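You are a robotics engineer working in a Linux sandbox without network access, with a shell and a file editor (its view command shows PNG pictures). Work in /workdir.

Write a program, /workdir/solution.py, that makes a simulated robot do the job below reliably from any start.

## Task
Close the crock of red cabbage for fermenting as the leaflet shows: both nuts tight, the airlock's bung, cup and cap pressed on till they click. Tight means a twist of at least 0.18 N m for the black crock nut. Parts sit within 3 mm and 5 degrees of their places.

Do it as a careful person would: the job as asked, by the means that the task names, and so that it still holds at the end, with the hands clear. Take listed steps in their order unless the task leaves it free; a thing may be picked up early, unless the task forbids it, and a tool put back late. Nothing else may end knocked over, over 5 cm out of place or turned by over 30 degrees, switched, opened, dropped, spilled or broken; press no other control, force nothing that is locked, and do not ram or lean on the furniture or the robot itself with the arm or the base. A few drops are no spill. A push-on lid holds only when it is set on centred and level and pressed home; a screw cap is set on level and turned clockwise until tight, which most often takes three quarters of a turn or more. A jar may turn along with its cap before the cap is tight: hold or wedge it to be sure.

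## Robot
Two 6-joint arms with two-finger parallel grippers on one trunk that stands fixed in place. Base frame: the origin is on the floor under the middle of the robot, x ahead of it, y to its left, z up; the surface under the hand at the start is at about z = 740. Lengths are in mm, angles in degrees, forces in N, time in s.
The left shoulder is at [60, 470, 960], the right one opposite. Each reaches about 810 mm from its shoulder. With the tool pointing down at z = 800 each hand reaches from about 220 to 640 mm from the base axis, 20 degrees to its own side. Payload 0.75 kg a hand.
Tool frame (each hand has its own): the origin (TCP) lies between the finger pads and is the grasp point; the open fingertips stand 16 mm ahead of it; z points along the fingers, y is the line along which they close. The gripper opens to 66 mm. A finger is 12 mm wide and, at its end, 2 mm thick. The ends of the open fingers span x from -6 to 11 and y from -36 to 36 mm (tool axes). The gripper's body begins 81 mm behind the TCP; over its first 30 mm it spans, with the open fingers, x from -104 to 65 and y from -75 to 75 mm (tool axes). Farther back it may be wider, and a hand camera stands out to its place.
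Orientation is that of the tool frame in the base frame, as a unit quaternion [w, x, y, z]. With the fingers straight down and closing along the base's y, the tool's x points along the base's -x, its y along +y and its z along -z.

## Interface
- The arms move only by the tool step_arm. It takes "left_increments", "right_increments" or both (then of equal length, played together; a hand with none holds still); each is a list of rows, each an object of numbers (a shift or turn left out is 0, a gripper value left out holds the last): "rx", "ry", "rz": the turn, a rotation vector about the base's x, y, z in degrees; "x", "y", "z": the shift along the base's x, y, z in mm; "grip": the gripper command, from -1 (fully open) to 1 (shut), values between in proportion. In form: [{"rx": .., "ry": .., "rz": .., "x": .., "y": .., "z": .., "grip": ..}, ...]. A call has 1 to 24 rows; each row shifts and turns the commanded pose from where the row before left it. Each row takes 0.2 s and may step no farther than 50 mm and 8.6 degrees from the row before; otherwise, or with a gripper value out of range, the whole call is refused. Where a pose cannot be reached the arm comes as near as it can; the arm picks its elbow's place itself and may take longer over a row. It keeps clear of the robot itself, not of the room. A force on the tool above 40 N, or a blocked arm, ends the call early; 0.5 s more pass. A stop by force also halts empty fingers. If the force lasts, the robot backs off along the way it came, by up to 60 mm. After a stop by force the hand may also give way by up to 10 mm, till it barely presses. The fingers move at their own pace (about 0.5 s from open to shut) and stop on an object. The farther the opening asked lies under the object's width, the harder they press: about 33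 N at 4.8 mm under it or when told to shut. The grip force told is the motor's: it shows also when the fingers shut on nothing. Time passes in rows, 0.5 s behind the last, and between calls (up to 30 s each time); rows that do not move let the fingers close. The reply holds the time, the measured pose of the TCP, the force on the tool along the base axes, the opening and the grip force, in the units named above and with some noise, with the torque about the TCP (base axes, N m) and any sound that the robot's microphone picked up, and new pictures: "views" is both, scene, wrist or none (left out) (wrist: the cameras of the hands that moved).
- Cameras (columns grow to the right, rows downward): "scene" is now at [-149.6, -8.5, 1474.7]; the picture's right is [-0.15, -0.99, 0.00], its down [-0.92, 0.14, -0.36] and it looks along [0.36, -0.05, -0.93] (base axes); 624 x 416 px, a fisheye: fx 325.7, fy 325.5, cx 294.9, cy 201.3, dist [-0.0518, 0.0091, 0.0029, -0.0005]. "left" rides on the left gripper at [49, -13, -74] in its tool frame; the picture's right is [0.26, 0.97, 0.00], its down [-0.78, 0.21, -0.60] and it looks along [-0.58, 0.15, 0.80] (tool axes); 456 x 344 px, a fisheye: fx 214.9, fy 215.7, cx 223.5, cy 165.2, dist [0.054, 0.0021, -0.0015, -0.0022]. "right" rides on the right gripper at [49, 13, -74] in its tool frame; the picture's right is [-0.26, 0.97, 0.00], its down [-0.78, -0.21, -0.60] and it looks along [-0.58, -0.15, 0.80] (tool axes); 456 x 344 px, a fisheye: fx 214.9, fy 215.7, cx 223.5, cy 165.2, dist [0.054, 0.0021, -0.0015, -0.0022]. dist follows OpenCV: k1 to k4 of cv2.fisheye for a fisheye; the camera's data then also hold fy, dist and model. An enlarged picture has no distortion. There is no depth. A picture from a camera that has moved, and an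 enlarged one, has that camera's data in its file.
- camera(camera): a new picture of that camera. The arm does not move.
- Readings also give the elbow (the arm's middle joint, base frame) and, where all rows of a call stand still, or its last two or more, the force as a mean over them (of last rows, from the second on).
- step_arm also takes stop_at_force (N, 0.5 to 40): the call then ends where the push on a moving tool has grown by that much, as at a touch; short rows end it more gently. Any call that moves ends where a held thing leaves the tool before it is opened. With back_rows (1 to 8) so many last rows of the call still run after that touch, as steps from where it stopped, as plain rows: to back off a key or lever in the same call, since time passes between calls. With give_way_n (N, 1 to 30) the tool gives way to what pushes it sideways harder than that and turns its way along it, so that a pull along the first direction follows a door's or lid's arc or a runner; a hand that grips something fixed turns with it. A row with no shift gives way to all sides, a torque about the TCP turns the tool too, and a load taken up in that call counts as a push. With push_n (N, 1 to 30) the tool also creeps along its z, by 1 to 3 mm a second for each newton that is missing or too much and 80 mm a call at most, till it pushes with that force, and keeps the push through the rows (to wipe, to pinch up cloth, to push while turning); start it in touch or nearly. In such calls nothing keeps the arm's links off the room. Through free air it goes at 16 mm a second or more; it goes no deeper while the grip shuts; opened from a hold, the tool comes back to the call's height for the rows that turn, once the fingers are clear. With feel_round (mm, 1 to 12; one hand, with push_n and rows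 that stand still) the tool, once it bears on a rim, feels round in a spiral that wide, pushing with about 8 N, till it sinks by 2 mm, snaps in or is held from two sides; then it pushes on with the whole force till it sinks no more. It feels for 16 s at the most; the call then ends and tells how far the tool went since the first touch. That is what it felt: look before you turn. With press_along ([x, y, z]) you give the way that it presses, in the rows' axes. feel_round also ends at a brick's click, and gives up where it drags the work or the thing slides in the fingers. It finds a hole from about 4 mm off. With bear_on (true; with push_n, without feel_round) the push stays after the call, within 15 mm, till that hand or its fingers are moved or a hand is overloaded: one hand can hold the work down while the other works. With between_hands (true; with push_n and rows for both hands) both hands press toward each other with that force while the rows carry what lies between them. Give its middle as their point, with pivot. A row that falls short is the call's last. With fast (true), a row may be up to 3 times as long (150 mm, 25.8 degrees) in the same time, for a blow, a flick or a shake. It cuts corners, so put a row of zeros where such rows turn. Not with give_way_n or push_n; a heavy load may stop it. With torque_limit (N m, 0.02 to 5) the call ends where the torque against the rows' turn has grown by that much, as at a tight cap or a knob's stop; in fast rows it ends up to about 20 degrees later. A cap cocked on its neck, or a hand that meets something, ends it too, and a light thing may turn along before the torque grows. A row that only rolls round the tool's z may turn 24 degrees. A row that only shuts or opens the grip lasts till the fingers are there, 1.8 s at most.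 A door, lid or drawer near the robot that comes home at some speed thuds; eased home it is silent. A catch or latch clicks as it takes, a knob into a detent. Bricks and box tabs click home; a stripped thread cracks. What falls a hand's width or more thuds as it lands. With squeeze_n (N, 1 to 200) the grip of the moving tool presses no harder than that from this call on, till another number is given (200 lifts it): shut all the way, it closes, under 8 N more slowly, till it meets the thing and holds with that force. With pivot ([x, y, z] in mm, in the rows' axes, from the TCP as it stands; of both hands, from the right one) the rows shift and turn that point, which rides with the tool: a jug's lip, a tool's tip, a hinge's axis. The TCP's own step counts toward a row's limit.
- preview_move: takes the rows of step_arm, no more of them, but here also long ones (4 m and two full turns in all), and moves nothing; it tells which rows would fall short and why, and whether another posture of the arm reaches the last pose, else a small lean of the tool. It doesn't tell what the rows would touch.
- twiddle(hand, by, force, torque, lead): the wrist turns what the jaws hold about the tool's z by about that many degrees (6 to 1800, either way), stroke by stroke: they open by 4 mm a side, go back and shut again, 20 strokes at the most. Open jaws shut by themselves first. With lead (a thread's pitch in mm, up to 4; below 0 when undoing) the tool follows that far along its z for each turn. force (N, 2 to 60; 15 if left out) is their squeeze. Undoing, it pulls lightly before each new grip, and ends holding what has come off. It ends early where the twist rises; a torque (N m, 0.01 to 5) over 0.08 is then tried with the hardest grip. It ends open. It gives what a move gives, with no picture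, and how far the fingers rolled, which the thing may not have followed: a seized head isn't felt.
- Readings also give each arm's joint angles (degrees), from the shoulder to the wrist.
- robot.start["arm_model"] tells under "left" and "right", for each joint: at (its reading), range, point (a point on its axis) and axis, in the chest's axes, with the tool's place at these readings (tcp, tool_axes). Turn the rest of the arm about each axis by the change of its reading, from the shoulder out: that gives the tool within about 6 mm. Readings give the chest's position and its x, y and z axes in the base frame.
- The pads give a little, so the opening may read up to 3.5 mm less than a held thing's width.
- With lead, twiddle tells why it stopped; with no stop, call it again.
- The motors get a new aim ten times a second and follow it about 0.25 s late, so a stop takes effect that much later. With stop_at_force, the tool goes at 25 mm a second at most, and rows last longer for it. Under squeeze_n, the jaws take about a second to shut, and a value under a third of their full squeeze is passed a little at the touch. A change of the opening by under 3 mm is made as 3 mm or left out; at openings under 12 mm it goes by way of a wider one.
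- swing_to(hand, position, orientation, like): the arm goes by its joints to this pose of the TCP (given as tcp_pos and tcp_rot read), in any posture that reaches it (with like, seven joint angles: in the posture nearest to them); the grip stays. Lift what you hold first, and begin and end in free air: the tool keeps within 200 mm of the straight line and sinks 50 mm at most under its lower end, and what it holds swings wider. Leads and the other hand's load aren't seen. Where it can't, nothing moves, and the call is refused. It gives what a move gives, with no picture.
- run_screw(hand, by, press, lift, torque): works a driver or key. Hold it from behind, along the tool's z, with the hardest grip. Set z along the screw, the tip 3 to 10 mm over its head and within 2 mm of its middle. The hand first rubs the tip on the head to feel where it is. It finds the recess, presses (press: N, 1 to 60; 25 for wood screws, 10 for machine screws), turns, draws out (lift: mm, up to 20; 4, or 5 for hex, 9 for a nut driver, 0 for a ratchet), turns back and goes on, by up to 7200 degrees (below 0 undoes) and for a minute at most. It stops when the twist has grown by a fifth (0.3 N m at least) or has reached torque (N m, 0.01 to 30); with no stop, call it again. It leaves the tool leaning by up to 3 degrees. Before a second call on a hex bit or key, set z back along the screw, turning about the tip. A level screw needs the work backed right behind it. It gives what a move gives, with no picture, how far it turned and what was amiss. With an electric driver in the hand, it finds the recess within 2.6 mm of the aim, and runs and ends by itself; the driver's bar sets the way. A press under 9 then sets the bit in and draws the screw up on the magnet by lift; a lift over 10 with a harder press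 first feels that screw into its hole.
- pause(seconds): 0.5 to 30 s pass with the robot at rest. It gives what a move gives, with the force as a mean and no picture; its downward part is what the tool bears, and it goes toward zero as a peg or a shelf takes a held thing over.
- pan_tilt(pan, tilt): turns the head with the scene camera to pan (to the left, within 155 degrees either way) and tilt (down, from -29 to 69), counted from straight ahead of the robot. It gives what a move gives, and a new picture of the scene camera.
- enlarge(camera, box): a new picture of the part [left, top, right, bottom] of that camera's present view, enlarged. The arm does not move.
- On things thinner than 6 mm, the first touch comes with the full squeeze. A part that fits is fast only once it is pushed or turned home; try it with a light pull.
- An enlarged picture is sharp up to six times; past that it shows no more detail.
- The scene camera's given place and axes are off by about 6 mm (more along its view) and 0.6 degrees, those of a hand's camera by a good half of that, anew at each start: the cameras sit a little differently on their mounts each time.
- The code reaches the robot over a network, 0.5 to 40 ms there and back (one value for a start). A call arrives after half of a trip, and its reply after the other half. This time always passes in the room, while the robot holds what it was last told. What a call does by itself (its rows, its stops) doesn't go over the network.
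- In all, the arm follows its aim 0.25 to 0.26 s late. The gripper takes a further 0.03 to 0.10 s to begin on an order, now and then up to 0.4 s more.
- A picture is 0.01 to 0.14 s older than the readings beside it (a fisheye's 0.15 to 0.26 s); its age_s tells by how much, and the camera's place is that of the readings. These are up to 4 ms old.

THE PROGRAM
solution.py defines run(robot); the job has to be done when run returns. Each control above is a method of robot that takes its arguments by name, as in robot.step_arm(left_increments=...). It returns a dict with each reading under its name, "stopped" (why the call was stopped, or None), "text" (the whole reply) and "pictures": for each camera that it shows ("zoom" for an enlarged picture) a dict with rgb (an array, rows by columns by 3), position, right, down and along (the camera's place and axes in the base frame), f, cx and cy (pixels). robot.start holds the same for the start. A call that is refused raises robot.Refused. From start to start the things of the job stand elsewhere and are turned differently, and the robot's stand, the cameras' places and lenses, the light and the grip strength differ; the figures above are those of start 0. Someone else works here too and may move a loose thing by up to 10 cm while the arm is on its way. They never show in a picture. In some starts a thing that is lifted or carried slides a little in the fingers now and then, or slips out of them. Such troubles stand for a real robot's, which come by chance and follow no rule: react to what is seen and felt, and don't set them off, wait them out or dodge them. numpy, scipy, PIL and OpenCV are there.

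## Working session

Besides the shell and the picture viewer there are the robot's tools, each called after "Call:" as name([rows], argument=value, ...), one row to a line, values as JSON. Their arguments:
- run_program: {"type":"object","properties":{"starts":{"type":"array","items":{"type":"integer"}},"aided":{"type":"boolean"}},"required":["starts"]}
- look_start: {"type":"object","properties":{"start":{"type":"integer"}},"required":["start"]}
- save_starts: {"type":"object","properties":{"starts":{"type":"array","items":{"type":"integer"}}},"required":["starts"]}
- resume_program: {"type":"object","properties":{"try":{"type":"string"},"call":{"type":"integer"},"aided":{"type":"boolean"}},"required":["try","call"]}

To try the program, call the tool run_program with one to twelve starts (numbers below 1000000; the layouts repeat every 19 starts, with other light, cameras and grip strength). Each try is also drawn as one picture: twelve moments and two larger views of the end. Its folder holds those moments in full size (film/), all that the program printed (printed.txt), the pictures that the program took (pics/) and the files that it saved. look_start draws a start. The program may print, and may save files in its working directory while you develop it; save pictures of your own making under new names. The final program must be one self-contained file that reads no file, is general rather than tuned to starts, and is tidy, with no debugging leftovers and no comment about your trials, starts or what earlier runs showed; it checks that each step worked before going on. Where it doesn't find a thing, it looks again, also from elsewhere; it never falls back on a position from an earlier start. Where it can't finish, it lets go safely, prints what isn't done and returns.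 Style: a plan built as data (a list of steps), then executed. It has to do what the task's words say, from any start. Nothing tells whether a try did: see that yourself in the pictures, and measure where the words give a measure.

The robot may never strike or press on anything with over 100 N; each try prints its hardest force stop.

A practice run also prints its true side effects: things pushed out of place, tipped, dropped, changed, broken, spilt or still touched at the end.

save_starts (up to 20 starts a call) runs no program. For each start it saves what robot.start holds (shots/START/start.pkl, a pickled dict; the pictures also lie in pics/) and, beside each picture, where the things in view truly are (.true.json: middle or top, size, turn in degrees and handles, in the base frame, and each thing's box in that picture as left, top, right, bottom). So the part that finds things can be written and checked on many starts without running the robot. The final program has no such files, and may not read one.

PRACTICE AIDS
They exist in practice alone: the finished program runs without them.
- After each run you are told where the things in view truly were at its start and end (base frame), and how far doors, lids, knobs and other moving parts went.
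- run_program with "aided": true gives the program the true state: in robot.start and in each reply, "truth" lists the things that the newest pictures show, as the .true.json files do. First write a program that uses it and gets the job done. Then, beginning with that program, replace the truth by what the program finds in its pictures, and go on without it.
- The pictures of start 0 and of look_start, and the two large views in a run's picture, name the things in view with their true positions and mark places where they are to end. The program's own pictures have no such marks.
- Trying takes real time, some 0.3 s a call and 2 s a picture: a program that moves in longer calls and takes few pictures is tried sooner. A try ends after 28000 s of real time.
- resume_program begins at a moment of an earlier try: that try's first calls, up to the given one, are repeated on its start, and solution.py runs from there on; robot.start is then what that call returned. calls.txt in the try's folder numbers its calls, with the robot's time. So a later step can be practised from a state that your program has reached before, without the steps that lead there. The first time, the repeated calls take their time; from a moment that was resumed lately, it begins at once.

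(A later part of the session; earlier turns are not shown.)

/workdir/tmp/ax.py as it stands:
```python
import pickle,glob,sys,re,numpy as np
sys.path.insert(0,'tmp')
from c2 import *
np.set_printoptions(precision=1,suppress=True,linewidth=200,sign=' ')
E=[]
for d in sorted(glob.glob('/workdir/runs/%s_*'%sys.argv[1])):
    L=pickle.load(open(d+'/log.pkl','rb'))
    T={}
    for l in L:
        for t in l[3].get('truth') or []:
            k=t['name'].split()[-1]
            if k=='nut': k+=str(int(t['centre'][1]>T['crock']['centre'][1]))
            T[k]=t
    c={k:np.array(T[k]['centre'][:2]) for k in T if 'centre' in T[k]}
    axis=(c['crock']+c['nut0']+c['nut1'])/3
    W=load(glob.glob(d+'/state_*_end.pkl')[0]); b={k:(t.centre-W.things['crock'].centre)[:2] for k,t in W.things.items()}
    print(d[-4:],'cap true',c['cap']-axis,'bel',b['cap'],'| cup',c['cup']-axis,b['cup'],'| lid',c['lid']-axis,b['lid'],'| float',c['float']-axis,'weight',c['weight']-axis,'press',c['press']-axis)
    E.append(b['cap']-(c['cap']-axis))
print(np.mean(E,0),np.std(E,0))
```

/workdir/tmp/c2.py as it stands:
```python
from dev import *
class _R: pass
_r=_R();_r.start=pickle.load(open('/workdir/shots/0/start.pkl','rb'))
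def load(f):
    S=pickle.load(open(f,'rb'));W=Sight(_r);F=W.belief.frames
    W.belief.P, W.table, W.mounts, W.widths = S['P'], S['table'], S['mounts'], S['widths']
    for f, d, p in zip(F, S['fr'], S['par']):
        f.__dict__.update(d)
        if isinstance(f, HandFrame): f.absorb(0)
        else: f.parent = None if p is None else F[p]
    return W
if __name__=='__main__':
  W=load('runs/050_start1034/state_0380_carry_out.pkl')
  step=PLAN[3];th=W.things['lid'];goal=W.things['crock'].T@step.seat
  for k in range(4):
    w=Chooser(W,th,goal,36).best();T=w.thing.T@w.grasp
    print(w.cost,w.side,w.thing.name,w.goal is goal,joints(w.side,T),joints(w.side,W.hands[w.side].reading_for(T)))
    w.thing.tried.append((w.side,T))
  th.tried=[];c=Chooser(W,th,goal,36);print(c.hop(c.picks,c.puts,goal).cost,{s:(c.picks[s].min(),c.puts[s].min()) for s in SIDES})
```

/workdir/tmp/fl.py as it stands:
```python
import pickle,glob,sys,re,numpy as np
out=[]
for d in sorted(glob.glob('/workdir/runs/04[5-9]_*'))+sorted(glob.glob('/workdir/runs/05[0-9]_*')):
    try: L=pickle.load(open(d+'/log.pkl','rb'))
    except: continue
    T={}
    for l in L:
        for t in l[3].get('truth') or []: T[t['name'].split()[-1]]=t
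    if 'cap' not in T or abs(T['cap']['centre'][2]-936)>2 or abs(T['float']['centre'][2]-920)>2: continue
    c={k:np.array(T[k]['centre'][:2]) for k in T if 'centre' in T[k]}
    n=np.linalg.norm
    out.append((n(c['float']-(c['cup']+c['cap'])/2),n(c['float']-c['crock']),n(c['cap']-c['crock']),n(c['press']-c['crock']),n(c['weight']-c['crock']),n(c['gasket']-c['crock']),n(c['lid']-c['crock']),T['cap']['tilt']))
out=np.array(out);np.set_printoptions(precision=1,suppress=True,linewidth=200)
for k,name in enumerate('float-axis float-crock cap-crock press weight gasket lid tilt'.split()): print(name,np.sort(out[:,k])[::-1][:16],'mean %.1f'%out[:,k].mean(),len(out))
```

```bash
cd /workdir && sed -n 120,411p parts/h_work.py
```

```text
            self.sight.sounds.clear()
            raise Trouble('the %s lies on the table' % thing.name)
        thing.put(local, IN_HAND, parent)
        thing.known = True

    # Taking things up and putting them down

    def fetch(self, step):
        """Gives the arm that holds the thing in a way fit for the step."""
        thing, onto = self.parts(step)
        for _ in range(7):
            self.survey()
            self.require(onto.root)
            self.require(thing)
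            for arm in self.arms.values():
                if arm.held is thing:
                    return arm
            goal, lift = self.goal(step)
            way = Chooser(self.sight, thing, goal, lift).best()
            arm = self.arms[way.side]
            self.pick(arm, way.thing, way.grasp)
            if way.goal is goal:
                return arm
            self.set_down(arm, way.goal)
        raise Trouble('no hold on the %s fits' % thing.name)

    def pick(self, arm, thing, grasp):
        grip, sight = thing.kind.grip, self.sight
        thing.tried.append((arm.side, thing.T @ grasp))
        arm.open(opening(grip))
        arm.travel(arm.within_reach(shift(z=55) @ thing.T @ grasp))
        sight.expect(arm.side, thing)
        arm.move(arm.within_reach(shift(z=50) @ thing.T @ grasp), 5)
        arm.sink(shift(z=24) @ thing.T @ grasp)
        sight.expect(arm.side, thing)
        arm.line_up(thing.T @ grasp, 1.5)
        arm.lower(thing.T @ grasp, 6)
        sight.expect(arm.side, thing)
        arm.line_up(thing.T @ grasp, 0.8)
        arm.shut()
        print('gripped', thing.name, arm.width, arm.reply[arm.side + '_grip_force']) #DEV
        if not arm.grips(thing):
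            raise Trouble('the %s is not between the fingers' % thing.name)
        if self.clicked():
            raise Trouble('the %s has clicked home in the grip' % thing.name)
        self.origin = thing.T
        arm.hold(thing)
        thing.loosen(IN_HAND)
        arm.rise(45)
        if not arm.squashes:
            sight.look(arm.side, thing, IN_HAND)

    def let_go(self, arm, onto=None, drop=0):
        """Opens the hand and draws it up. Tells whether the thing is seen to stay."""
        thing = arm.held
        arm.release()
        thing.attach(onto)
        thing.local = shift(z=-0.8 * drop) @ thing.local
        thing.loosen((1, 1, 5, 1, 1, 1))
        if onto:
            onto.root.loosen((1.5, 1.5, 0, 0, 0, 1))
        seen = []
        for height in (25, 40):
            arm.rise(height)
            seen.append(self.sight.look(arm.side, thing, IN_HAND))
        print('laid', thing.name, difference(np.eye(4), thing.local), seen) #DEV
        return max(seen) > GOOD_FIT

    def set_down(self, arm, goal, margin=20):
        T = goal @ self.best_turn(arm, goal, 30) @ inv(arm.held.local)
        arm.travel(arm.within_reach(shift(z=margin + 25) @ T))
        arm.sink(shift(z=margin) @ T)
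        arm.line_up(T, 2)
        arm.lower(shift(z=-8) @ T, 5)
        arm.relax()
        self.let_go(arm)

    def best_turn(self, arm, goal, lift):
        """Of the turns about its axis that leave the held thing the same at its goal, the handiest."""
        thing = arm.held
        turns = np.array([turn('z', yaw) for yaw in range(0, 360, thing.kind.period or 5)])
        poses = goal @ turns @ inv(thing.local)
        costs = posture_costs(arm.frame, poses, lift)
        if not np.isfinite(costs.min()):
            raise Trouble('with this hold on the %s, its place is out of reach' % thing.name)
        roomy = room_costs(poses, costs, Hand(arm.width + 4), cloud_of(self.sight.known(thing)))
        return turns[(roomy if np.isfinite(roomy.min()) else costs).argmin()]

    # Setting a thing onto another

    def over(self, step, height):
        """The hand's pose that holds the thing so high over its seat."""
        thing, onto = self.parts(step)
        return onto.T @ shift(*self.offset, height) @ self.seat @ inv(thing.local)

    def check(self, arm, step):
        """Looks again where the held thing and the one that takes it are. Gives how well the held one is seen."""
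        thing, onto = self.parts(step)
        if not arm.grips(thing):
            raise Trouble('the %s has slipped out of the fingers' % thing.name)
        sight, seen, held = self.sight, 0, 1
        pic = sight.picture('scene', cloud_of([thing, onto.root]))
        if not arm.squashes:
            held = sight.look(arm.side, thing, IN_HAND)
            held = max(held, sight.observe(pic, 'scene', thing, IN_HAND if held < GOOD_FIT else None))
        root = onto.root
        for target, doubt, company in [(root, ON_TABLE, root.stack)] + [(onto, IN_HAND, ())] * (onto is not root):
            near = sight.look(arm.side, target, doubt, company)
            seen = max(seen, near, sight.observe(pic, 'scene', target, doubt if near < GOOD_FIT else None, company))
        print('offset', difference(onto.T @ self.seat, thing.T)) #DEV
        sight.insist(onto, seen)
        return held

    def sits(self, step, height, tilt=5):
        """Whether the thing is centred and level over its seat, and no more than so high."""
        thing, onto = self.parts(step)
        T = inv(onto.T @ step.seat) @ thing.T
        turned = thing.kind.period and abs(T[1, 0]) > 0.16
        return norm(T[:2, 3]) < 3.5 and T[2, 3] < height + 3 and angle(T[:3, 2], (0, 0, 1)) < tilt and not turned

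    def insert(self, step, tilt=5):
        """Fetches the thing and lowers it into its place. Gives the arm, which still holds it.

        After a miss, it aims at the offset that is likeliest to be right now that this one has proved wrong.
        """
        thing, onto = self.parts(step)
        arm, odds = self.fetch(step), np.exp(-norm(OFFSETS, axis=1) ** 2 / 2)
        self.seat, self.offset = step.seat @ self.best_turn(arm, *self.goal(step)), (0, 0)
        arm.travel(arm.within_reach(self.over(step, step.entry + 40)))
        for tries in range(6):
            seen = self.check(arm, step)
            if arm.aside(self.over(step, 0)) > 4:
                arm.move(arm.within_reach(self.over(step, step.entry + 40)), 4)
            arm.sink(self.over(step, step.entry + 18))
            if max(seen, self.check(arm, step)) < self.sight.enough + 0.04:
                self.set_down(arm, self.origin, 40)
                raise Trouble('the %s has shifted in the fingers' % thing.name)
            arm.line_up(self.over(step, 0), 1.5)
            arm.lower(self.over(step, step.entry + 7))
            self.check(arm, step)
            if arm.askew(self.over(step, 0)) < tilt / 2 + tries / 2:
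                arm.line_up(self.over(step, 0), 0.5)
                if arm.lower(self.over(step, step.drop or -6), 2.5):
                    arm.relax()
                self.check(arm, step)
                if self.clicked() or self.sits(step, step.drop + step.stop, tilt):
                    return arm
                landed = (inv(onto.T) @ thing.T - step.seat)[:2, 3]
                odds *= 1 - 0.9 * np.exp(-(norm(OFFSETS - landed, axis=1) / 1.5) ** 4)
                self.offset = OFFSETS[odds.argmax()]
                print('  next aim', self.offset) #DEV
            self.back_out(arm, step)
        raise Trouble('the %s does not go into its place' % step.thing)

    def back_out(self, arm, step):
        """Draws the thing straight up till all of it is clear, then levels it for another try."""
        thing, onto = self.parts(step)
        lowest = carry(inv(onto.T @ step.seat) @ thing.T, thing.cloud)[:, 2].min()
        arm.follow(arm.line(arm.T, shift(z=max(0, step.entry + 8 - lowest)) @ arm.T, 3))
        if np.isinf(posture_costs(arm.frame, self.over(step, step.drop), self.goal(step)[1])):
            raise Trouble('the %s has swung too far in the fingers' % thing.name)
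        arm.move(arm.within_reach(self.over(step, step.entry + 40)), 4)

    def centre(self, arm, step):
        """Leads the held thing over the crock's axis, and with it what has play or gives beneath it."""
        for _ in range(2):
            aside = (self.things['crock'].T - arm.held.T)[:2, 3]
            print('  centre', aside) #DEV
            if norm(aside) < 1:
                break
            arm.line_up(shift(*aside) @ arm.T, 0.4)
            self.check(arm, step)

    def leave(self, arm, step):
        """Lets go, and sees that the thing sits. In doubt it looks again from the head."""
        thing, onto = self.parts(step)
        seat = shift(z=step.stop) @ self.seat
        if not (self.let_go(arm, onto, step.drop) and self.sits(step, step.stop)):
            self.park()
            thing.put(seat, (3, 3, 3, 3, 3, 3), onto)
            if self.sight.inspect(onto.root)[thing] < GOOD_FIT:
                self.rule_out_stray(thing)
            if not self.sits(step, step.stop):
                thing.attach(None)
                raise Trouble('the %s does not sit in its place' % thing.name)
        thing.put(seat, (step.play, step.play, 0.3, 0.3, 0.3, 0.3), onto)
        onto.root.loosen((1, 1, 0, 0, 0, 2))

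    # The actions of the plan

    def lay(self, step):
        arm = self.insert(step)
        if step.thing in ('press', 'weight'):
            self.centre(arm, step)
        self.leave(arm, step)

    def screw_on(self, step):
        thing, onto = self.parts(step)
        if thing.parent is not onto:
            self.lay(step)
        self.wind(step).run_down(step.gap)

    def tighten(self, step):
        self.wind(step).tighten()

    def wind(self, step):
        """Gives a winder whose hand is ready at the step's nut."""
        if not (self.winder and self.winder.nut.name == step.thing):
            self.survey()
            self.winder = Winder(self.sight, self.arms.values(), self.things[step.thing], step.seat)
            print('winder', self.winder.arm.side, self.winder.lean, self.winder.half) #DEV
            self.winder.approach()
        return self.winder

    def clicked(self):
        return [sound for sound in self.sight.sounds if sound in ('snap', 'click', 'pop')][-1:] in (['snap'], ['click'])

    def press_home(self, step):
        thing, onto = self.parts(step)
        if not self.clicked():
            arm = self.insert(step, 3.5)
            arm.press(self.over(step, 0), self.clicked)
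            if self.clicked() and thing.name == 'cap':
                self.things['bung'].loosen((0, 0, 0, 2, 2, 0))
                self.check(arm, step)
                self.centre(arm, step)
                arm.relax()
            if self.let_go(arm, onto) and thing.name != 'cup' and self.sits(step, step.stop, 10):
                if not (self.clicked() and self.sits(step, 0, 2.5)):
                    self.tamp(arm, thing)
        if not self.clicked():
            thing.attach(None)
            raise Trouble('the %s has not clicked' % step.thing)
        thing.put(step.seat, (0.3, 0.3, 0.3, 0.8, 0.8, 0.1), onto)

    def tamp(self, arm, thing):
        """Presses on a thing that sits askew or too high, with the fingertips on its high side."""
        high = -unit((thing.T[:3, 2] - thing.parent.T[:3, 2])[:2])
        top = carry(thing.T, 2 * thing.middle) + np.r_[11 * high, 0]
        T = pose(arm.T[:3, :3], top) @ shift(-3, 0, -16)
        arm.open(0)
        arm.move(shift(z=25) @ T)
        arm.sink(shift(z=10) @ T)
        arm.line_up(T, 1)
        arm.lower(shift(z=-8) @ T)
        arm.press(T, self.clicked)
        arm.rise(40)

    def look_over(self, _):
        """Takes the hands clear, and sees that all has stayed in place."""
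        self.survey()

    # Carrying out the plan

    def advance(self):
        """Carries out the first step that is due."""
        number = min(self.to_do)
        getattr(self, PLAN[number].action)(PLAN[number])
        self.to_do.remove(number)
        self.sight.sounds.clear()

    def persist(self, action):
        for tries in range(7):
            self.sight.enough = max(0.15, 0.3 - 0.05 * tries)
            try:
                if tries:
                    self.recover(afresh=tries % 2 == 0)
                return action()
            except Trouble as trouble:
                print('Trouble:', trouble)
        raise Trouble('too many tries')

    def recover(self, afresh):
        """Draws the hands back. To begin afresh, it puts what they still hold back where it came from."""
        self.winder = None
        for arm in self.arms.values():
            thing = arm.held
            if not thing or self.clicked() or not arm.grips(thing):
                arm.release()
                if thing:
                    thing.attach(None)
                    thing.known = self.clicked()
            if arm.T[2, 3] < 1000:
                arm.rise(50)
            if arm.held and afresh:
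                self.set_down(arm, self.origin)

    def withdraw(self):
        self.recover(afresh=True)
        self.park()
```

```bash
cd /workdir && cat parts/f_arm.py
```

```text
# ---------------------------------------------------------------- Keeping clear

class Hand:
    """The hand's bulk at an opening, with what it holds. All but the fingertips keep a wider berth."""

    def __init__(self, width, held=None):
        self.blocks = fingers(width) + HAND_BODY
        berth = [0, 2, 6] * 2 + [8] * len(HAND_BODY)
        if held is not None:
            low, high = held.cloud.min(0), held.cloud.max(0)
            self.blocks.append(Block(carry(held.local, list(product(*zip(low, high))))))
            berth.append(0)
        self.planes = np.concatenate([block.planes - [0, 0, 0, gap] for block, gap in zip(self.blocks, berth)])
        self.firsts = np.cumsum([0] + [len(block.planes) for block in self.blocks[:-1]])
        self.corners = np.concatenate([block.v for block in self.blocks])
        self.berth = np.repeat(berth, 8)

    def room(self, T, cloud):
        """The least gap to the table, the robot's deck and the points of the cloud."""
        corners = carry(T, self.corners)
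        gap = (np.minimum(corners[:, 2] - TABLE, ROBOT_DECK.distance(corners) - 6) - self.berth).min()
        X = carry(inv(T), cloud[((cloud > corners.min(0) - 40) & (cloud < corners.max(0) + 40)).all(1)])
        if len(X):
            gap = min(gap, np.maximum.reduceat(self.planes[:, :3] @ X.T + self.planes[:, 3:], self.firsts).min())
        return gap


def cloud_of(things):
    return np.concatenate([carry(thing.T, thing.cloud) for thing in things] + [np.zeros((0, 3))])


# ---------------------------------------------------------------- Moving an arm

class Arm:
    """Moves one hand to true poses. The aim (the command, as joint angles) allows for droop and friction."""
    FRICTION = np.array([0.12, 1.05, 0.3, 0.12, 0.12, 0.12])
    SCATTER = np.array([0.04, 0.3, 0.5, 0.15, 0.3, 0.15])
    SOFTNESS = np.array([0.45, 0.34, 0.16, 1.6, 0.9, 4])
    REACH = 585

    def __init__(self, sight, side):
        self.sight, self.side, self.frame, self.reply = sight, side, sight.hands[side], sight.robot.start
        self.robot = sight.robot #DEV
        self.aim, self.droop, self.held = self.q, np.array([0, 0.5, 0.2, 0, 0, 0]), None
        self.home = shift(270, 490 * SIDES[side], 1070) @ pointing(0, 10)

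    @property
    def q(self):
        return joints(self.side, self.frame.read)

    @property
    def T(self):
        return self.frame.T

    @property
    def rates(self):
        """How the held thing's foot, or else the tool, moves with each joint."""
        return rates(self.frame.chain(self.frame.read), (self.held or self).T[:3, 3])

    @property
    def width(self):
        return self.sight.widths[self.side]

    def joints_for(self, T):
        return np.clip(joints(self.side, self.frame.reading_for(T)), *STOPS)

    @property
    def parked(self):
        return norm(difference(self.T, self.home)[:3]) < 40

    @property
    def push(self):
        return self.reply[self.side + '_force'][2]

    def send(self, rows, **options):
        for first in range(0, len(rows), 24):
            self.reply = self.sight.ask('step_arm', **{self.side + '_increments': rows[first:first + 24]}, **options)
            if self.reply['stopped'] or 'out of reach' in self.reply['text']:
                self.aim = self.q
                raise Trouble('the %s arm was stopped: %s' % (self.side, self.reply['stopped'] or 'out of reach'))

    def aim_at(self, aims, rest=1):
        """Leads the command through these joint angles."""
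        poses, rows = [forward(self.side, aim) for aim in [self.aim, *aims]], []
        for A, B in zip(poses, poses[1:]):
            d = difference(A, B)
            count = int(max(norm(d[:3]) / 40, norm(d[3:]) / 8)) + 1
            rows += [dict(zip(('x', 'y', 'z', 'rx', 'ry', 'rz'), map(float, d / count)))] * count
        self.send(rows + [{'x': 0}] * rest)
        self.aim = aims[-1]

    def follow(self, path, rest=1):
        """Runs through these joint angles in free air."""
        aims, last = [], self.q
        lead = np.clip(self.aim + self.droop - last, -self.FRICTION, self.FRICTION)
        for q in path:
            moves = np.abs(q - last) > self.SCATTER
            lead = np.where(moves, self.FRICTION * np.sign(q - last), lead)
            aims += [q + lead] if aims else [last + lead, q + lead]
            last = np.where(moves, q, last)
        self.aim_at(list(aims - self.droop), rest=rest)
        lead = self.aim + self.droop - self.q
        self.droop = np.clip(self.droop - lead + np.clip(lead, -self.FRICTION, self.FRICTION), -2.5, 2.5)

    def swing(self, aim):
        T, mirror = forward(self.side, aim), -SIDES[self.side]
        like = np.insert(aim * [mirror, 1, 1, mirror, 1, mirror], 2, 0)
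        self.sight.ask('swing_to', hand=self.side, position=T[:3, 3].tolist(), like=like.tolist(),
                       orientation=np.roll(Rotation.from_matrix(T[:3, :3]).as_quat(), 1).tolist())
        self.aim = aim

    def anchor(self):
        """Makes sure that the robot's command is the aim: an error in it would swing round with every roll."""
        try:
            self.swing(np.clip(self.aim, *STOPS))
        except Trouble:
            self.swing(joints(self.side, self.home))

    def miss(self, T):
        """The shift and turn from the hand's pose to T, at the foot of what it holds."""
        foot = np.eye(4) if self.held is None else self.held.local
        return difference(self.T @ foot, T @ foot)

    def aside(self, T):
        return norm(self.miss(T)[[0, 1, 5]])

    def askew(self, T):
        return norm(self.miss(T)[3:5])

    def mend(self, T, height=False):
        """Joint steps that bring the hand over T, or to its height too. The shoulder rests, as it would stick."""
        J = self.rates
        weighed = J.T * [1, 1, 0.5 * height, 0.5, 0.5, 2]
        sloth = np.diag([0.1, 1e4, 0.1 if height else 1e4, 0.1, 0.1, 0.1])
        return np.linalg.solve(weighed @ J + sloth, weighed @ self.miss(T))

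    def steer(self, T, down=0., gain=0.6, rest=0):
        """Leads the command so far down, and by a share of what the hand lies aside of T."""
        self.aim_at([self.aim + gain * self.mend(T) + self.joints_for(shift(z=-down) @ self.T) - self.q], rest=rest)
        if VERBOSE > 1: print('  steer', self.robot.n, -self.miss(T), self.q[1:3], self.reply[self.side + '_force']) #DEV

    def line_up(self, T, tolerance):
        for _ in range(7):
            if self.aside(T) < tolerance or self.push > 12:
                break
            self.steer(T)

    def lower(self, T, pace=3., force=7.):
        """Goes straight down to T; tells whether it bears on something before."""
        heights, pushes = [-self.miss(T)[2]], []
        for _ in range(int(max(heights[0], 0) / pace) + 12):
            if heights[-1] < 1:
                break
            self.steer(T, np.clip(0.7 * heights[-1], 1, pace))
            heights.append(-self.miss(T)[2])
            pushes.append(self.push)
            if len(pushes) > 2 and np.mean(pushes[-2:]) > force and heights[-3] - heights[-1] < 0.6 * pace:
                return True
        return False

    def relax(self):
        self.aim_at([self.q - self.droop])

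    def press(self, T, done):
        """Pushes straight down ever harder, keeping over T, until a little after it is done or the push is firm."""
        pushes, more = [0, 0], 3
        while more and len(pushes) < 36 and np.mean(pushes[-2:]) < 32 and self.miss(T)[2] < 9:
            if done() and norm(self.reply[self.side + '_force']) > 27:
                break
            more -= done()
            harder = -2 * self.SOFTNESS * np.degrees(self.rates[2]) / 1000
            try:
                self.aim_at([self.aim + harder + 0.7 * self.mend(T)], rest=0)
            except Trouble:
                break
            pushes.append(self.push)
            print('  press', self.robot.n, -self.miss(T), self.reply[self.side + '_force'], self.width) #DEV
        self.relax()

    def line(self, A, B, pace):
        d = difference(A, B)
        count = int(max(norm(d[:3]) / pace, norm(d[3:]) / 5)) + 1
        return [self.joints_for(between(A, B, (k + 1) / count)) for k in range(count)]

    def move(self, T, tolerance=3, pace=12):
        """Goes straight to T, and corrects until it is there."""
        for _ in range(6):
            self.follow(self.line(self.T, T, pace))
            miss = difference(self.T, T)
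            if norm(miss[:3] * [1, 1, 0.6]) < tolerance and norm(miss[3:]) < tolerance:
                break
        return miss

    def sink(self, T):
        """Comes down to T in one go, which leaves the joints' slack taken up for going on down."""
        self.follow(self.line(self.T, T, 6))

    def rise(self, height, tolerance=8):
        self.move(self.within_reach(shift(z=height) @ self.T), tolerance, 8)

    def within_reach(self, T):
        wrist = T[:3, 3] - 200 * T[:3, 2] - shoulder(self.side)
        excess = max(0, norm(wrist[:2]) - np.sqrt(max(self.REACH ** 2 - wrist[2] ** 2, 0)))
        return shift(*-excess * unit(wrist[:2])) @ T

    def ascent(self, T, height, room):
        """The corners of a way up from T to the height that soon gains room. If need be, it first steps aside."""
        def corners(aside):
            out = self.within_reach(shift(*aside) @ T)
            return [T, out, self.within_reach(shift(z=max(0, height - T[2, 3])) @ out)]

        def spare(way):
            poses = [between(A, B, share) for A, B in zip(way, way[1:])
                     for share in np.linspace(1, 0, int(norm(difference(A, B)[:3]) / 15) + 1, endpoint=False)]
            return min(room(at) - min(10, first - 2 + norm((at - T)[:3, 3]) / 3) for at in poses)
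        first, best = room(T), None
        for aside in [(0, 0)] + [far * way[:2] for far in (25, 50, 90) for way in np.roll(circle(8), 4, 0)]:
            gap = spare(corners(aside))
            best = max(best or (gap, 0, 0), (gap, *aside))
            if gap > 0:
                break
        return corners(best[1:])

    def travel(self, T, tolerance=6):
        """Goes up, across and down to T, as low as is clear of all things."""
        self.anchor()
        room = partial(Hand(self.width, self.held).room, cloud=cloud_of(self.sight.known(self.held)))
        need = np.clip(min(room(self.T), room(T)) + 4, 12, 25)
        for height in range(760, 1200, 30):
            up, down = self.ascent(self.T, height, room), self.ascent(T, height, room)[::-1]
            qa, qb = self.joints_for(up[-1]), self.joints_for(down[0])
            count = int(max(np.abs(qb - qa).max() / 4, norm(difference(up[-1], down[0])[:3]) / 22)) + 1
            across = qa + (qb - qa) * (0.5 - 0.5 * np.cos(np.linspace(0, np.pi, count + 1)[1:, None]))
            if all(room(self.frame.true(forward(self.side, q))) > need for q in across):
                break
        rising, falling = [[q for A, B in zip(way, way[1:]) for q in self.line(A, B, 15)] for way in (up, down)]
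        self.follow(rising + list(across) + falling, rest=2)
        miss = difference(self.T, T)
        if norm(miss[:3]) > tolerance:
            miss = self.move(T, tolerance)
        if norm(miss[:3]) > 20:
            raise Trouble('the %s hand falls short by %.0f mm' % (self.side, norm(miss[:3])))

    def grips(self, thing):
        return -4 < thing.kind.grip.width - self.width < thing.kind.grip.give

    @property
    def squashes(self):
        """Whether the held thing is pressed out of the shape by which it is known."""
        return self.held.kind.grip.soft and self.width < self.held.kind.grip.width - 3.5

    def hold(self, thing):
        self.held, self.frame.load = thing, thing.kind.mass if thing else 0
        self.frame.absorb(0)
        if thing:
            thing.attach(self.frame)

    def open(self, width):
        """Out of a hold it opens by steps, as a quick opening would kick the thing."""
        free = max(self.width, self.held.kind.grip.width if self.held else 0) + 6
        steps = np.arange(self.width - 3, min(width, free), 4)
        widths = [*steps, width] if self.reply[self.side + '_grip_force'] > 2 else [width]
        self.send([row for width in widths for row in ({'grip': float(np.clip(1 - width / 33, -1, 1))}, {'x': 0})])

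    def release(self):
        """Opens as wide as there is room for; on the wall of a ring, only a little."""
        cloud, widths = cloud_of(self.sight.known(self.held)), np.minimum(self.width + np.array([30, 22, 16, 12]), OPEN)
        if self.held and self.held.kind.grip.offset:
            self.open(self.held.kind.grip.width + 5.5)
        else:
            self.open(next((width for width in widths if Hand(width).room(self.T, cloud) > 2), self.width + 9))
        self.hold(None)

    def shut(self, squeeze=200):
        self.send([{'grip': 1}] + [{'x': 0}] * 3, squeeze_n=squeeze)

    def park(self):
        if not self.parked:
            self.travel(self.home, 20)
```

```bash
cd /workdir && python3 tmp/fl.py; python3 tmp/ax.py 052; python3 tmp/wb.py
```

```text
float-axis [2.5 2.2 2.1 2.1 2.  2.  2.  1.8 1.8 1.8 1.8 1.8 1.8 1.8 1.8 1.8] mean 1.3 43
float-crock [4.5 4.1 3.6 3.6 3.6 3.6 3.2 3.2 3.  2.8 2.2 2.2 2.2 2.2 2.2 2.2] mean 1.9 43
cap-crock [4.5 3.2 3.2 3.2 3.2 3.2 3.  2.2 2.2 2.2 2.2 2.2 2.2 2.  2.  2. ] mean 1.7 43
press [2.8 2.2 2.2 2.2 2.2 2.2 2.  2.  2.  2.  2.  2.  2.  1.4 1.4 1.4] mean 1.4 43
weight [3.6 3.6 3.2 3.2 3.  3.  2.8 2.8 2.2 2.2 2.2 2.2 2.2 2.2 2.2 2.2] mean 1.8 43
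gasket [2.2 2.2 2.2 2.2 2.2 2.2 2.2 2.  2.  2.  2.  1.4 1.4 1.4 1.4 1.4] mean 1.4 43
lid [2.  1.4 1.4 1.4 1.4 1.4 1.4 1.4 1.4 1.4 1.4 1.4 1.4 1.4 1.  1. ] mean 1.0 43
tilt [3. 3. 3. 2. 2. 2. 2. 2. 2. 2. 2. 2. 2. 1. 1. 1.] mean 1.3 43
1047 cap true [-1.3  1. ] bel [-0.4  1.3] | cup [-1.3  1. ] [-0.1  1. ] | lid [-0.3  1. ] [ 0.4  0.5] | float [-2.3  3. ] weight [-0.3  3. ] press [-0.3  2. ]
1048 cap true [-0.7 -2.7] bel [ 0.  -2.3] | cup [-0.7 -1.7] [ 0.2 -1.1] | lid [ 0.3  0.3] [ 0.7  0. ] | float [-1.7 -1.7] weight [-0.7 -0.7] press [-0.7 -0.7]
1049 cap true [-1.3  2. ] bel [ 0.2  1.4] | cup [-0.3  1. ] [ 0.1  1. ] | lid [ 0.7  1. ] [ 0.5  0.7] | float [-0.3  2. ] weight [-0.3  0. ] press [ 0.7 -1. ]
1050 cap true [ 0.  1.] bel [ 1.3  0.8] | cup [ 0.  1.] [ 0.8  0.8] | lid [ 0.  1.] [ 0.3  0.7] | float [ 0.  2.] weight [ 0.  1.] press [ 0.  0.]
1051 cap true [-1.  -0.7] bel [ 0.5 -0.5] | cup [-1.   0.3] [ 0.5  0. ] | lid [ 0.   0.3] [ 0.5  0.5] | float [-1.  -1.7] weight [ 0.   1.3] press [ 0.   2.3]
1052 cap true [ 0.  1.] bel [ 0.7  0.3] | cup [ 0.  1.] [ 0.7  0.4] | lid [ 0.  1.] [ 0.7  0.4] | float [ 1.  1.] weight [ 0.  1.] press [ 0.  0.]
1053 cap true [ 0.  0.] bel [ 0.6  0.5] | cup [ 0.  1.] [ 0.4  0.6] | lid [ 0.  1.] [ 0.2  0.2] | float [ 1. -1.] weight [ 0.  1.] press [-1.  0.]
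1054 cap true [-1.  0.] bel [ 0.5  0.6] | cup [ 0.  0.] [ 0.4  0.2] | lid [ 0.  0.] [ 0.3 -0.2] | float [ 1. -1.] weight [ 1.  1.] press [ 1.  0.]
1055 cap true [-1.  0.] bel [ 0.6  0.3] | cup [-1.  0.] [ 0.2  0.3] | lid [-1.  0.] [ 0.2  0.5] | float [ 0. -1.] weight [-2.  1.] press [-1.  1.]
1056 cap true [ 0.   0.3] bel [ 2.7 -0.2] | cup [ 0.   0.3] [ 2.1  0.2] | lid [ 1.   0.3] [ 0.4  0.6] | float [-1.   1.3] weight [ 0.   1.3] press [ 1.   0.3]
1057 cap true [-1.   0.7] bel [ 0.3  0.4] | cup [-1.   0.7] [ 0.2  0.8] | lid [ 0.   1.7] [ 0.2  1. ] | float [ 1.   0.7] weight [ 0.   0.7] press [-1.   0.7]
1058 cap true [-1.  1.] bel [ 0.7  1.2] | cup [ 0.  1.] [ 0.7  1. ] | lid [ 1.  1.] [ 0.8  0.7] | float [ 0.  0.] weight [-3.  2.] press [-2.  1.]
[ 1.3  0. ] [ 0.5  0.4]
press 24 believed, true in hand, after release, end
 mean [-0.21  0.21 -0.33  0.29 -0.25  0.38 -0.42  0.42] 
 std  [ 0.45  0.49  0.55  0.54  0.6   0.75  0.81  0.86]
weight 24 believed, true in hand, after release, end
 mean [-0.08  0.14  0.12  0.12 -0.58  0.67 -0.79  0.67] 
 std  [ 0.47  0.43  0.6   0.53  0.76  0.8   1.04  1.18]
float 23 believed, true in hand, after release, end
 mean [-0.49  0.02 -0.3   0.04  0.3  -0.3   0.22 -0.26] 
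 std  [ 0.95  0.79  1.    0.75  1.33  1.16  0.98  1.15]
```

```bash
cd /workdir && cat parts/b_shapes.py
```

```text
# ---------------------------------------------------------------- Shapes

# Materials: their colours and speckle, and how they stand out from the table in their features.
ANY, STEEL, WHITE, BLACK, RED, BLUE, WOOD, BRINE, STONE, CLEAR = range(10)
COLOURS = np.array([[85, 105, 65, 0], [85, 105, 65, 0], [225, 212, 185, 0], [32, 30, 28, 0], [190, 50, 22, 0],
                    [45, 95, 150, 0], [195, 145, 75, 0], [80, 52, 32, 0], [110, 100, 85, 1], [170, 164, 146, 0]])
ON_GREEN = np.array([[0, 0, 0, 0], [0, 0, 0, 0], [1.2, 0, 2, 0], [-1.3, 0, 0, 0], [0, 2.5, 0, 0],
                     [0, -1.8, 2.2, 0], [0.25, 4, -1.5, 0], [0, 4, 0, 0], [0, 3, 3, 0.3], [1.2, 0, 2, 0]])


def circle(count, phase=0.):
    a = np.linspace(0, 2 * np.pi, count, endpoint=False) + phase
    return np.c_[np.cos(a), np.sin(a), 0 * a]


def along(a, b, step):
    return np.linspace(a, b, int(np.ceil(norm(b - a) / step)) + 1)


class Lathe:
    """A turned body. The profile (r, z) runs outward, up and inward again; creases are corners seen face on."""

    def __init__(self, profile, look=ANY, creases=(), at=(0, 0), solid=True, drawn=True):
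        self.v, self.at = np.array(profile, float), np.array([*at, 0.])
        self.look, self.creases, self.solid, self.drawn = look, creases, solid, drawn
        self.d = np.diff(self.v, axis=0)
        self.n = unit(self.d)[:, ::-1] * [1, -1]

    def points(self, step):
        rings = np.concatenate([along(a, b, step)[1:] for a, b in zip(self.v, self.v[1:]) if norm(b - a) > 1.2])
        return np.concatenate([circle(int(6.3 * r / step) + 4, z) * r + [0, 0, z] for r, z in rings]) + self.at

    def edges(self, eye, step):
        """Yields the points, tangents, normals and looks of the edges that face the eye."""
        eye = eye - self.at
        for i in range(1, len(self.v) - 1):
            (r, z), n0, n1 = self.v[i], self.n[i - 1], self.n[i]
            out = circle(int(np.clip(6.3 * r / step, 20, 200)), i)
            X, T = out * r + [0, 0, z], out[:, [1, 0, 2]] * [-1, 1, 0]
            N0, N1 = out * n0[0] + [0, 0, n0[1]], out * n1[0] + [0, 0, n1[1]]
            seen0, seen1 = (N0 * (eye - X)).sum(1) > 0, (N1 * (eye - X)).sum(1) > 0
            if n0[0] * n1[1] - n0[1] * n1[0] > 0:
                k = seen0 != seen1
                yield X[k] + self.at, T[k], (N0 + N1)[k], self.look
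            if i in self.creases:
                k = seen0 & seen1
                yield X[k] + self.at, T[k], (N0 + N1)[k], ANY
        for (r, z), d, n in zip(self.v, self.d, self.n):
            if n[0] < 0.7 or d[1] < 2.5:
                continue
            grazing = (r - n[1] * (eye[2] - z) / n[0]) / max(np.hypot(*eye[:2]), 1e-6)
            if abs(grazing) < 0.98:
                count = max(1, int(d[1] / step))
                t = (np.arange(count)[:, None] + 0.5) / count
                for a in np.arctan2(eye[1], eye[0]) + np.arccos(grazing) * np.array([1, -1]):
                    out = np.array([np.cos(a), np.sin(a), 0])
                    T = out * d[0] + [0, 0, d[1]]
                    yield (out * r + [0, 0, z] + t * T + self.at, unit(T) + 0 * t,
                           out * n[0] + [0, 0, n[1]] + 0 * t, self.look)

    def hides(self, X, eye):
        hit = np.zeros(len(X), bool)
        if not self.solid:
            return hit
        D, far, X = unit(eye - X), norm(eye - X, axis=1)[:, None], X - self.at
        dd, xd, xx = [(a[:, :2] * b[:, :2]).sum(1)[:, None] for a, b in ((D, D), (X, D), (X, X))]
        rise = np.where(self.d[:, 1] == 0, 1e-4, self.d[:, 1])
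        r0, r1 = self.v[:-1, 0] + self.d[:, 0] / rise * (X[:, 2:] - self.v[:-1, 1]), self.d[:, 0] / rise * D[:, 2:]
        a, b, c = dd - r1 * r1 + 1e-12, xd - r0 * r1, xx - r0 * r0
        square = b * b - a * c
        for sign in (1, -1):
            t = (-b + sign * np.sqrt(np.maximum(square, 0))) / a
            share = (X[:, 2:] + t * D[:, 2:] - self.v[:-1, 1]) / rise
            hit |= ((square > 0) & (t > 0.5) & (t < far) & (share > 0) & (share < 1)).any(1)
        return hit


class Block:
    """A convex body, given by its corners. Its edges count only beyond a radius."""
    solid = True

    def __init__(self, corners, look=BLACK, beyond=np.inf):
        self.v, self.look, self.beyond, self.drawn = np.array(corners, float), look, beyond, beyond < np.inf
        hull = ConvexHull(self.v)
        self.planes = np.unique(hull.equations.round(6), axis=0)
        self.faces, self.sides = hull.simplices, []
        for f, near in enumerate(hull.neighbors):
            for g in near[near > f]:
                n0, n1 = hull.equations[f, :3], hull.equations[g, :3]
                if n0 @ n1 < 0.99999:
                    i, j = set(hull.simplices[f]) & set(hull.simplices[g])
                    self.sides.append((self.v[i], self.v[j], n0, n1))

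    def points(self, step):
        X = np.concatenate([along(p, q, step / 2) for a, b, c in self.v[self.faces]
                            for p, q in np.linspace([a, a], [b, c], int(2 * np.ptp(self.v, axis=0).max() / step) + 2)])
        return np.r_[self.v, X[np.unique((X / step).round(), axis=0, return_index=True)[1]]]

    def distance(self, X):
        return (X @ self.planes[:, :3].T + self.planes[:, 3]).max(-1)

    def edges(self, eye, step):
        for a, b, n0, n1 in self.sides:
            count = int(norm(b - a) / step)
            if count and (n0 @ (eye - a) > 0) != (n1 @ (eye - a) > 0):
                X = a + (np.arange(count)[:, None] + 0.5) / count * (b - a)
                X = X[norm(X[:, :2], axis=1) >= self.beyond]
                yield X, unit(b - a) + 0 * X, n0 + n1 + 0 * X, self.look

    def hides(self, X, eye):
        gap, rate = X @ self.planes[:, :3].T + self.planes[:, 3], unit(eye - X) @ self.planes[:, :3].T
        t = -gap / np.where(np.abs(rate) < 1e-9, 1e-9, rate)
        enter, leave = np.where(rate < 0, t, 0).max(1), np.where(rate >= 0, t, 1e9).min(1)
        return (leave > enter + 0.05) & (leave > 0.5) & (enter < norm(eye - X, axis=1))


class Placed:
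    """A body at the pose T."""

    def __init__(self, body, T, drawn):
        self.body, self.T, self.back, self.look, self.drawn = body, T, inv(T), body.look, body.drawn and drawn

    def edges(self, eye, step):
        for X, tangents, normals, look in self.body.edges(carry(self.back, eye), step):
            yield carry(self.T, X), tangents @ self.back[:3, :3], normals @ self.back[:3, :3], look

    def hides(self, X, eye):
        return self.body.hides(carry(self.back, X), carry(self.back, eye))


def box(x, y, z, look=BLACK, beyond=np.inf):
    return Block(list(product(x, y, z)), look, beyond)


def ring(inner, outer, height, chamfer):
    return [(inner, 0), (outer - chamfer, 0), (outer, chamfer), (outer, height - chamfer),
            (outer - chamfer, height), (inner, height), (inner, 0), (inner + 0.1, 0)]


def fingers(width):
    """Both fingers at this opening, in the tool's frame: tip, shank and foot of each."""
    def section(z, sign):
        t = (16 - z) / 61
        return list(product((-1.85 - 21.8 * t, 8.1 + 11.9 * t),
                            sign * (width / 2 + np.array([6 * t, 1.7 + 27.3 * t])), [z]))
    return [body for sign in (1, -1) for body in (
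        Block(section(16, sign) + section(-16, sign), beyond=0), Block(section(-15, sign) + section(-47, sign)),
        box((-24, 30), sign * (width / 2 + np.array([5, 30])), (-84, -46)))]


HAND_BODY = [box((-26, 32), (-76, 76), (-114, -81)), box((-105, -55), (-23, 23), (-140, -90)),
             box((-60, 25), (-25, 25), (-145, -110)), box((30, 63), (-25, 25), (-92, -62)),
             box((-24, 24), (-30, 30), (-230, -140))]
FOREARM = box((0, 300), (-32, 32), (-28, 28))
ROBOT_DECK = box((-300, 180), (-640, 640), (TABLE, 836))

# mark: a telling patch: its colour against the table's, its inner and outer radius, and its height.
# period: the turn that changes nothing (0: any). rests, props: its tilts when it lies free, and when it is held up.
# A grip has a width, a depth between the fingertips, heights to choose from, and a distance from the axis. The jaws
# may shut by `give` more than the width. Heights past the second are good only for a move on the table.
Grip = namedtuple('Grip', 'width depth heights offset give soft', defaults=(0, 6, False))
Kind = namedtuple('Kind', 'shape mark grip mass period rests props', defaults=(None, 0.01, 0, (0,), ()))
STUD = 95.2
KINDS = {
    'leaflet': Kind(
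        [Block([(x, y + t, z) for x, (y, z), t in product((-210, 210), ((-97, 76), (51, 333.5)), (0, 1))], WHITE, 0)],
        ((0.63, 0.09, 0.26), 0, 250, 255), period=360),
    'stand': Kind([box((-186, 186), (-106, 60), (0, 68), WOOD)], None),
    'crock': Kind(
        [Lathe([(0, 0), (70, 0), (73, 3), (73, 92.5)], BRINE, drawn=False),
         Lathe([(61.05, 90), (61.05, 50), (0, 50)], BRINE, drawn=False),
         Lathe([(72, 92.5), (77.9, 92.5), (78.1, 92.8), (78.1, 100.5), (77.9, 100.7), (64.7, 100.7), (64.7, 106.2),
                (64.2, 106.7), (61.1, 106.7), (61.05, 106.6), (61.05, 90), (61.05, 89)], WHITE, (10,)),
         *[box((s * 68, s * 106), (-8.5, 8.5), (76.8, 87.5), STEEL, 79) for s in (1, -1)],
         *[Lathe([(3, 87.5), (3, 131.2), (1.8, 132.7), (0, 132.7)], STEEL, at=(s * STUD, 0)) for s in (1, -1)]],
        ((0.49, 0.16, 0.08), 61, 78, 102), period=180),
    'lid': Kind(
        [Lathe([(12.2, 0), (76.55, 0), (78, 1.45), (78, 9.55), (76.55, 11), (22.9, 11)], WOOD),
         Lathe([(22.9, 11), (22.9, 27.25), (22.15, 28), (12.2, 28), (12.2, 0)], WOOD, (3,)),
         *[box((s * 70, s * 110), (-13.9, 13.9), (0, 10), WOOD, 79) for s in (1, -1)],
         *[Lathe([(6, 10.05), (3.9, 10.05), (3.9, 0)], ANY, (1,), (s * STUD, 0), False) for s in (1, -1)]],
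        ((0.21, 0.34, -0.18), 0, 78, 10), Grip(46, 7, (21,)), 0.15, 180),
    'press': Kind(
        [Lathe(ring(0, 58, 5.07, 0.5)[:6], WHITE), Lathe([(8.9, 5.07), (8.9, 40), (6.9, 42), (0, 42)], WHITE)],
        ((0.51, 0.14, 0.18), 0, 58, 5), Grip(18, 8, (28, 34)), 0.06),
    'gasket': Kind(
        [Lathe(ring(67, 76.9, 8.6, 0.5), RED)],
        ((-0.3, 0.82, -0.48), 66, 78, 6), Grip(10, 3, (7,), 72), 0.04),
    'weight': Kind(
        [Lathe(ring(10.7, 27, 24, 1.8)[:7], STONE)],
        ((0.08, 0.18, 0.17), 0, 30, 16), Grip(54, 8, (14,)), 0.12, rests=(0, 90)),
    'cap': Kind(
        [Lathe([(0, 0), (23, 0), (23, 19), (21, 21), (0, 21)], RED)],
        ((-0.43, 1.47, 0), 0, 25, 14), Grip(46, 7, (13,)), rests=(0, 90)),
    'bung': Kind(
        [Lathe([(5.3, 0), (10.05, 0), (10.4, 0.35), (10.4, 13.1), (16.6, 13.1), (17, 13.5), (17, 23.6), (16.6, 24),
                (5.3, 24), (5.3, 0)], BLUE, (8,))],
        ((-0.15, -0.4, 0.62), 0, 18, 18), Grip(34, 4, (21.5,), give=12, soft=True), rests=(0, 64, 180)),
    'nut': Kind(
        [Lathe([(3.4, 0), (7.8, 0), (7.8, 5.9), (13.7, 5.9), (14.7, 6.9), (14.7, 17), (13.7, 18), (3.4, 18),
                (3.4, 0)], BLACK, (7,))],
        ((-0.8, 0.21, 0.19), 0, 16, 13), Grip(29.5, 6, (12, 13, 8)), rests=(0, 90, 180)),
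    'float': Kind(
        [Lathe([(0, 0), (11, 0), (11, 35.5), (8.5, 38), (0, 38)], WHITE, (3,))],
        ((0.55, 0.13, 0.19), 0, 15, 20), Grip(22, 4, (34,)), rests=(0, 90)),
    'cup': Kind(
        [Lathe([(0, 0), (3.4, 0), (4.9, 1.3), (4.9, 16), (19, 16), (19, 49), (22, 49), (22, 52), (19, 52), (19, 59.1),
                (18.2, 60), (16.8, 60), (16.8, 20), (0, 20)], CLEAR),
         Lathe([(5, 20), (5, 62), (0, 62)], CLEAR, drawn=False)],
        ((0.5, 0.11, 0.2), 0, 25, 28), Grip(41, 7, (38, 28, 51), give=6.5), rests=(85, 180), props=(0, 98)),
    'holder': Kind(
        [box((-24, 24), (-24, 24), (0, 21), WOOD, 0),
         Lathe([(8, 21.05), (5.8, 21.05), (5.8, 5)], ANY, (1,), solid=False)],
        ((0.2, 0.37, -0.2), 0, 28, 14), period=90),
}
```

```bash
cd /workdir && ls runs | tail -14; ls runs/053_start1070 runs/053_start1070/film; cat runs/053_start1070/printed.txt; cat shots/0/pics/000_scene.true.json | head -c 3500
```

```text
052_start1057
052_start1058
053_start1059
053_start1060
053_start1061
053_start1062
053_start1063
053_start1064
053_start1065
053_start1066
053_start1067
053_start1068
053_start1069
053_start1070
runs/053_start1070:
calls.txt
film
film.png
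pics
printed.txt
solution.py

runs/053_start1070/film:
00_0s.png
01_43s.png
02_96s.png
03_153s.png
04_244s.png
05_384s.png
06_621s.png
07_771s.png
08_953s.png
09_1176s.png
10_1449s.png
11_1772s.png
The left nut is tight at 0.27 N m
The right nut is tight at 0.55 N m
The left nut is tight at 0.42 N m
{"time_s": 0.0, "things": [{"name": "red cabbage crock", "centre": [521.0, 12.0, 806.0], "size": [212.0, 156.0, 133.0], "yaw": -88.0, "tilt": 0, "foot_top_z": [740.0, 873.0], "box": [217, 44, 294, 104]}, {"name": "cabbage press", "centre": [389.0, 269.0, 761.0], "size": [116.0, 116.0, 42.0], "yaw": 71.0, "tilt": 0, "foot_top_z": [740.0, 782.0], "box": [155, 116, 194, 152]}, {"name": "crock weight", "centre": [375.0, 140.0, 752.0], "size": [54.0, 54.0, 24.0], "yaw": 174.0, "tilt": 0, "foot_top_z": [740.0, 764.0], "box": [206, 118, 227, 139]}, {"name": "crock gasket", "centre": [558.0, 252.0, 744.0], "size": [154.0, 154.0, 9.0], "yaw": -90.0, "tilt": 0, "foot_top_z": [740.0, 749.0], "box": [157, 69, 208, 111]}, {"name": "crock lid", "centre": [566.0, -229.0, 754.0], "size": [220.0, 156.0, 28.0], "yaw": 4.0, "tilt": 0, "foot_top_z": [740.0, 768.0], "box": [309, 43, 361, 94]}, {"name": "airlock float", "centre": [303.0, -204.0, 759.0], "size": [22.0, 22.0, 38.0], "yaw": 47.0, "tilt": 0, "foot_top_z": [740.0, 778.0], "box": [342, 125, 352, 140]}, {"name": "black crock nut", "centre": [372.0, 35.0, 749.0], "size": [30.0, 30.0, 18.0], "yaw": -126.0, "tilt": 0, "foot_top_z": [740.0, 758.0], "box": [248, 118, 260, 129]}, {"name": "black crock nut", "centre": [336.0, -29.0, 749.0], "size": [30.0, 30.0, 18.0], "yaw": 49.0, "tilt": 0, "foot_top_z": [740.0, 758.0], "box": [273, 126, 285, 137]}, {"name": "airlock bung", "centre": [400.0, -36.0, 752.0], "size": [34.0, 34.0, 24.0], "yaw": 125.0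, "tilt": 0, "foot_top_z": [740.0, 764.0], "box": [272, 104, 285, 118]}, {"name": "airlock cup", "centre": [317.0, -104.0, 760.0], "size": [44.0, 44.0, 62.0], "yaw": -44.0, "tilt": 85, "foot_top_z": [733.0, 787.0], "box": [296, 123, 321, 140]}, {"name": "airlock cap", "centre": [342.0, -296.0, 750.0], "size": [46.0, 46.0, 21.0], "yaw": 82.0, "tilt": 0, "foot_top_z": [740.0, 761.0], "box": [366, 111, 384, 129]}, {"name": "airlock holder", "centre": [360.0, -125.0, 750.0], "size": [48.0, 48.0, 21.0], "yaw": -90.0, "tilt": 0, "foot_top_z": [740.0, 761.0], "box": [303, 110, 325, 130]}, {"name": "fermenting crock leaflet", "centre": [748.0, 29.0, 943.0], "size": [420.0, 193.0, 265.0], "yaw": -91.0, "tilt": 0, "foot_top_z": [810.0, 1075.0], "box": [150, -54, 316, 55]}]}
```

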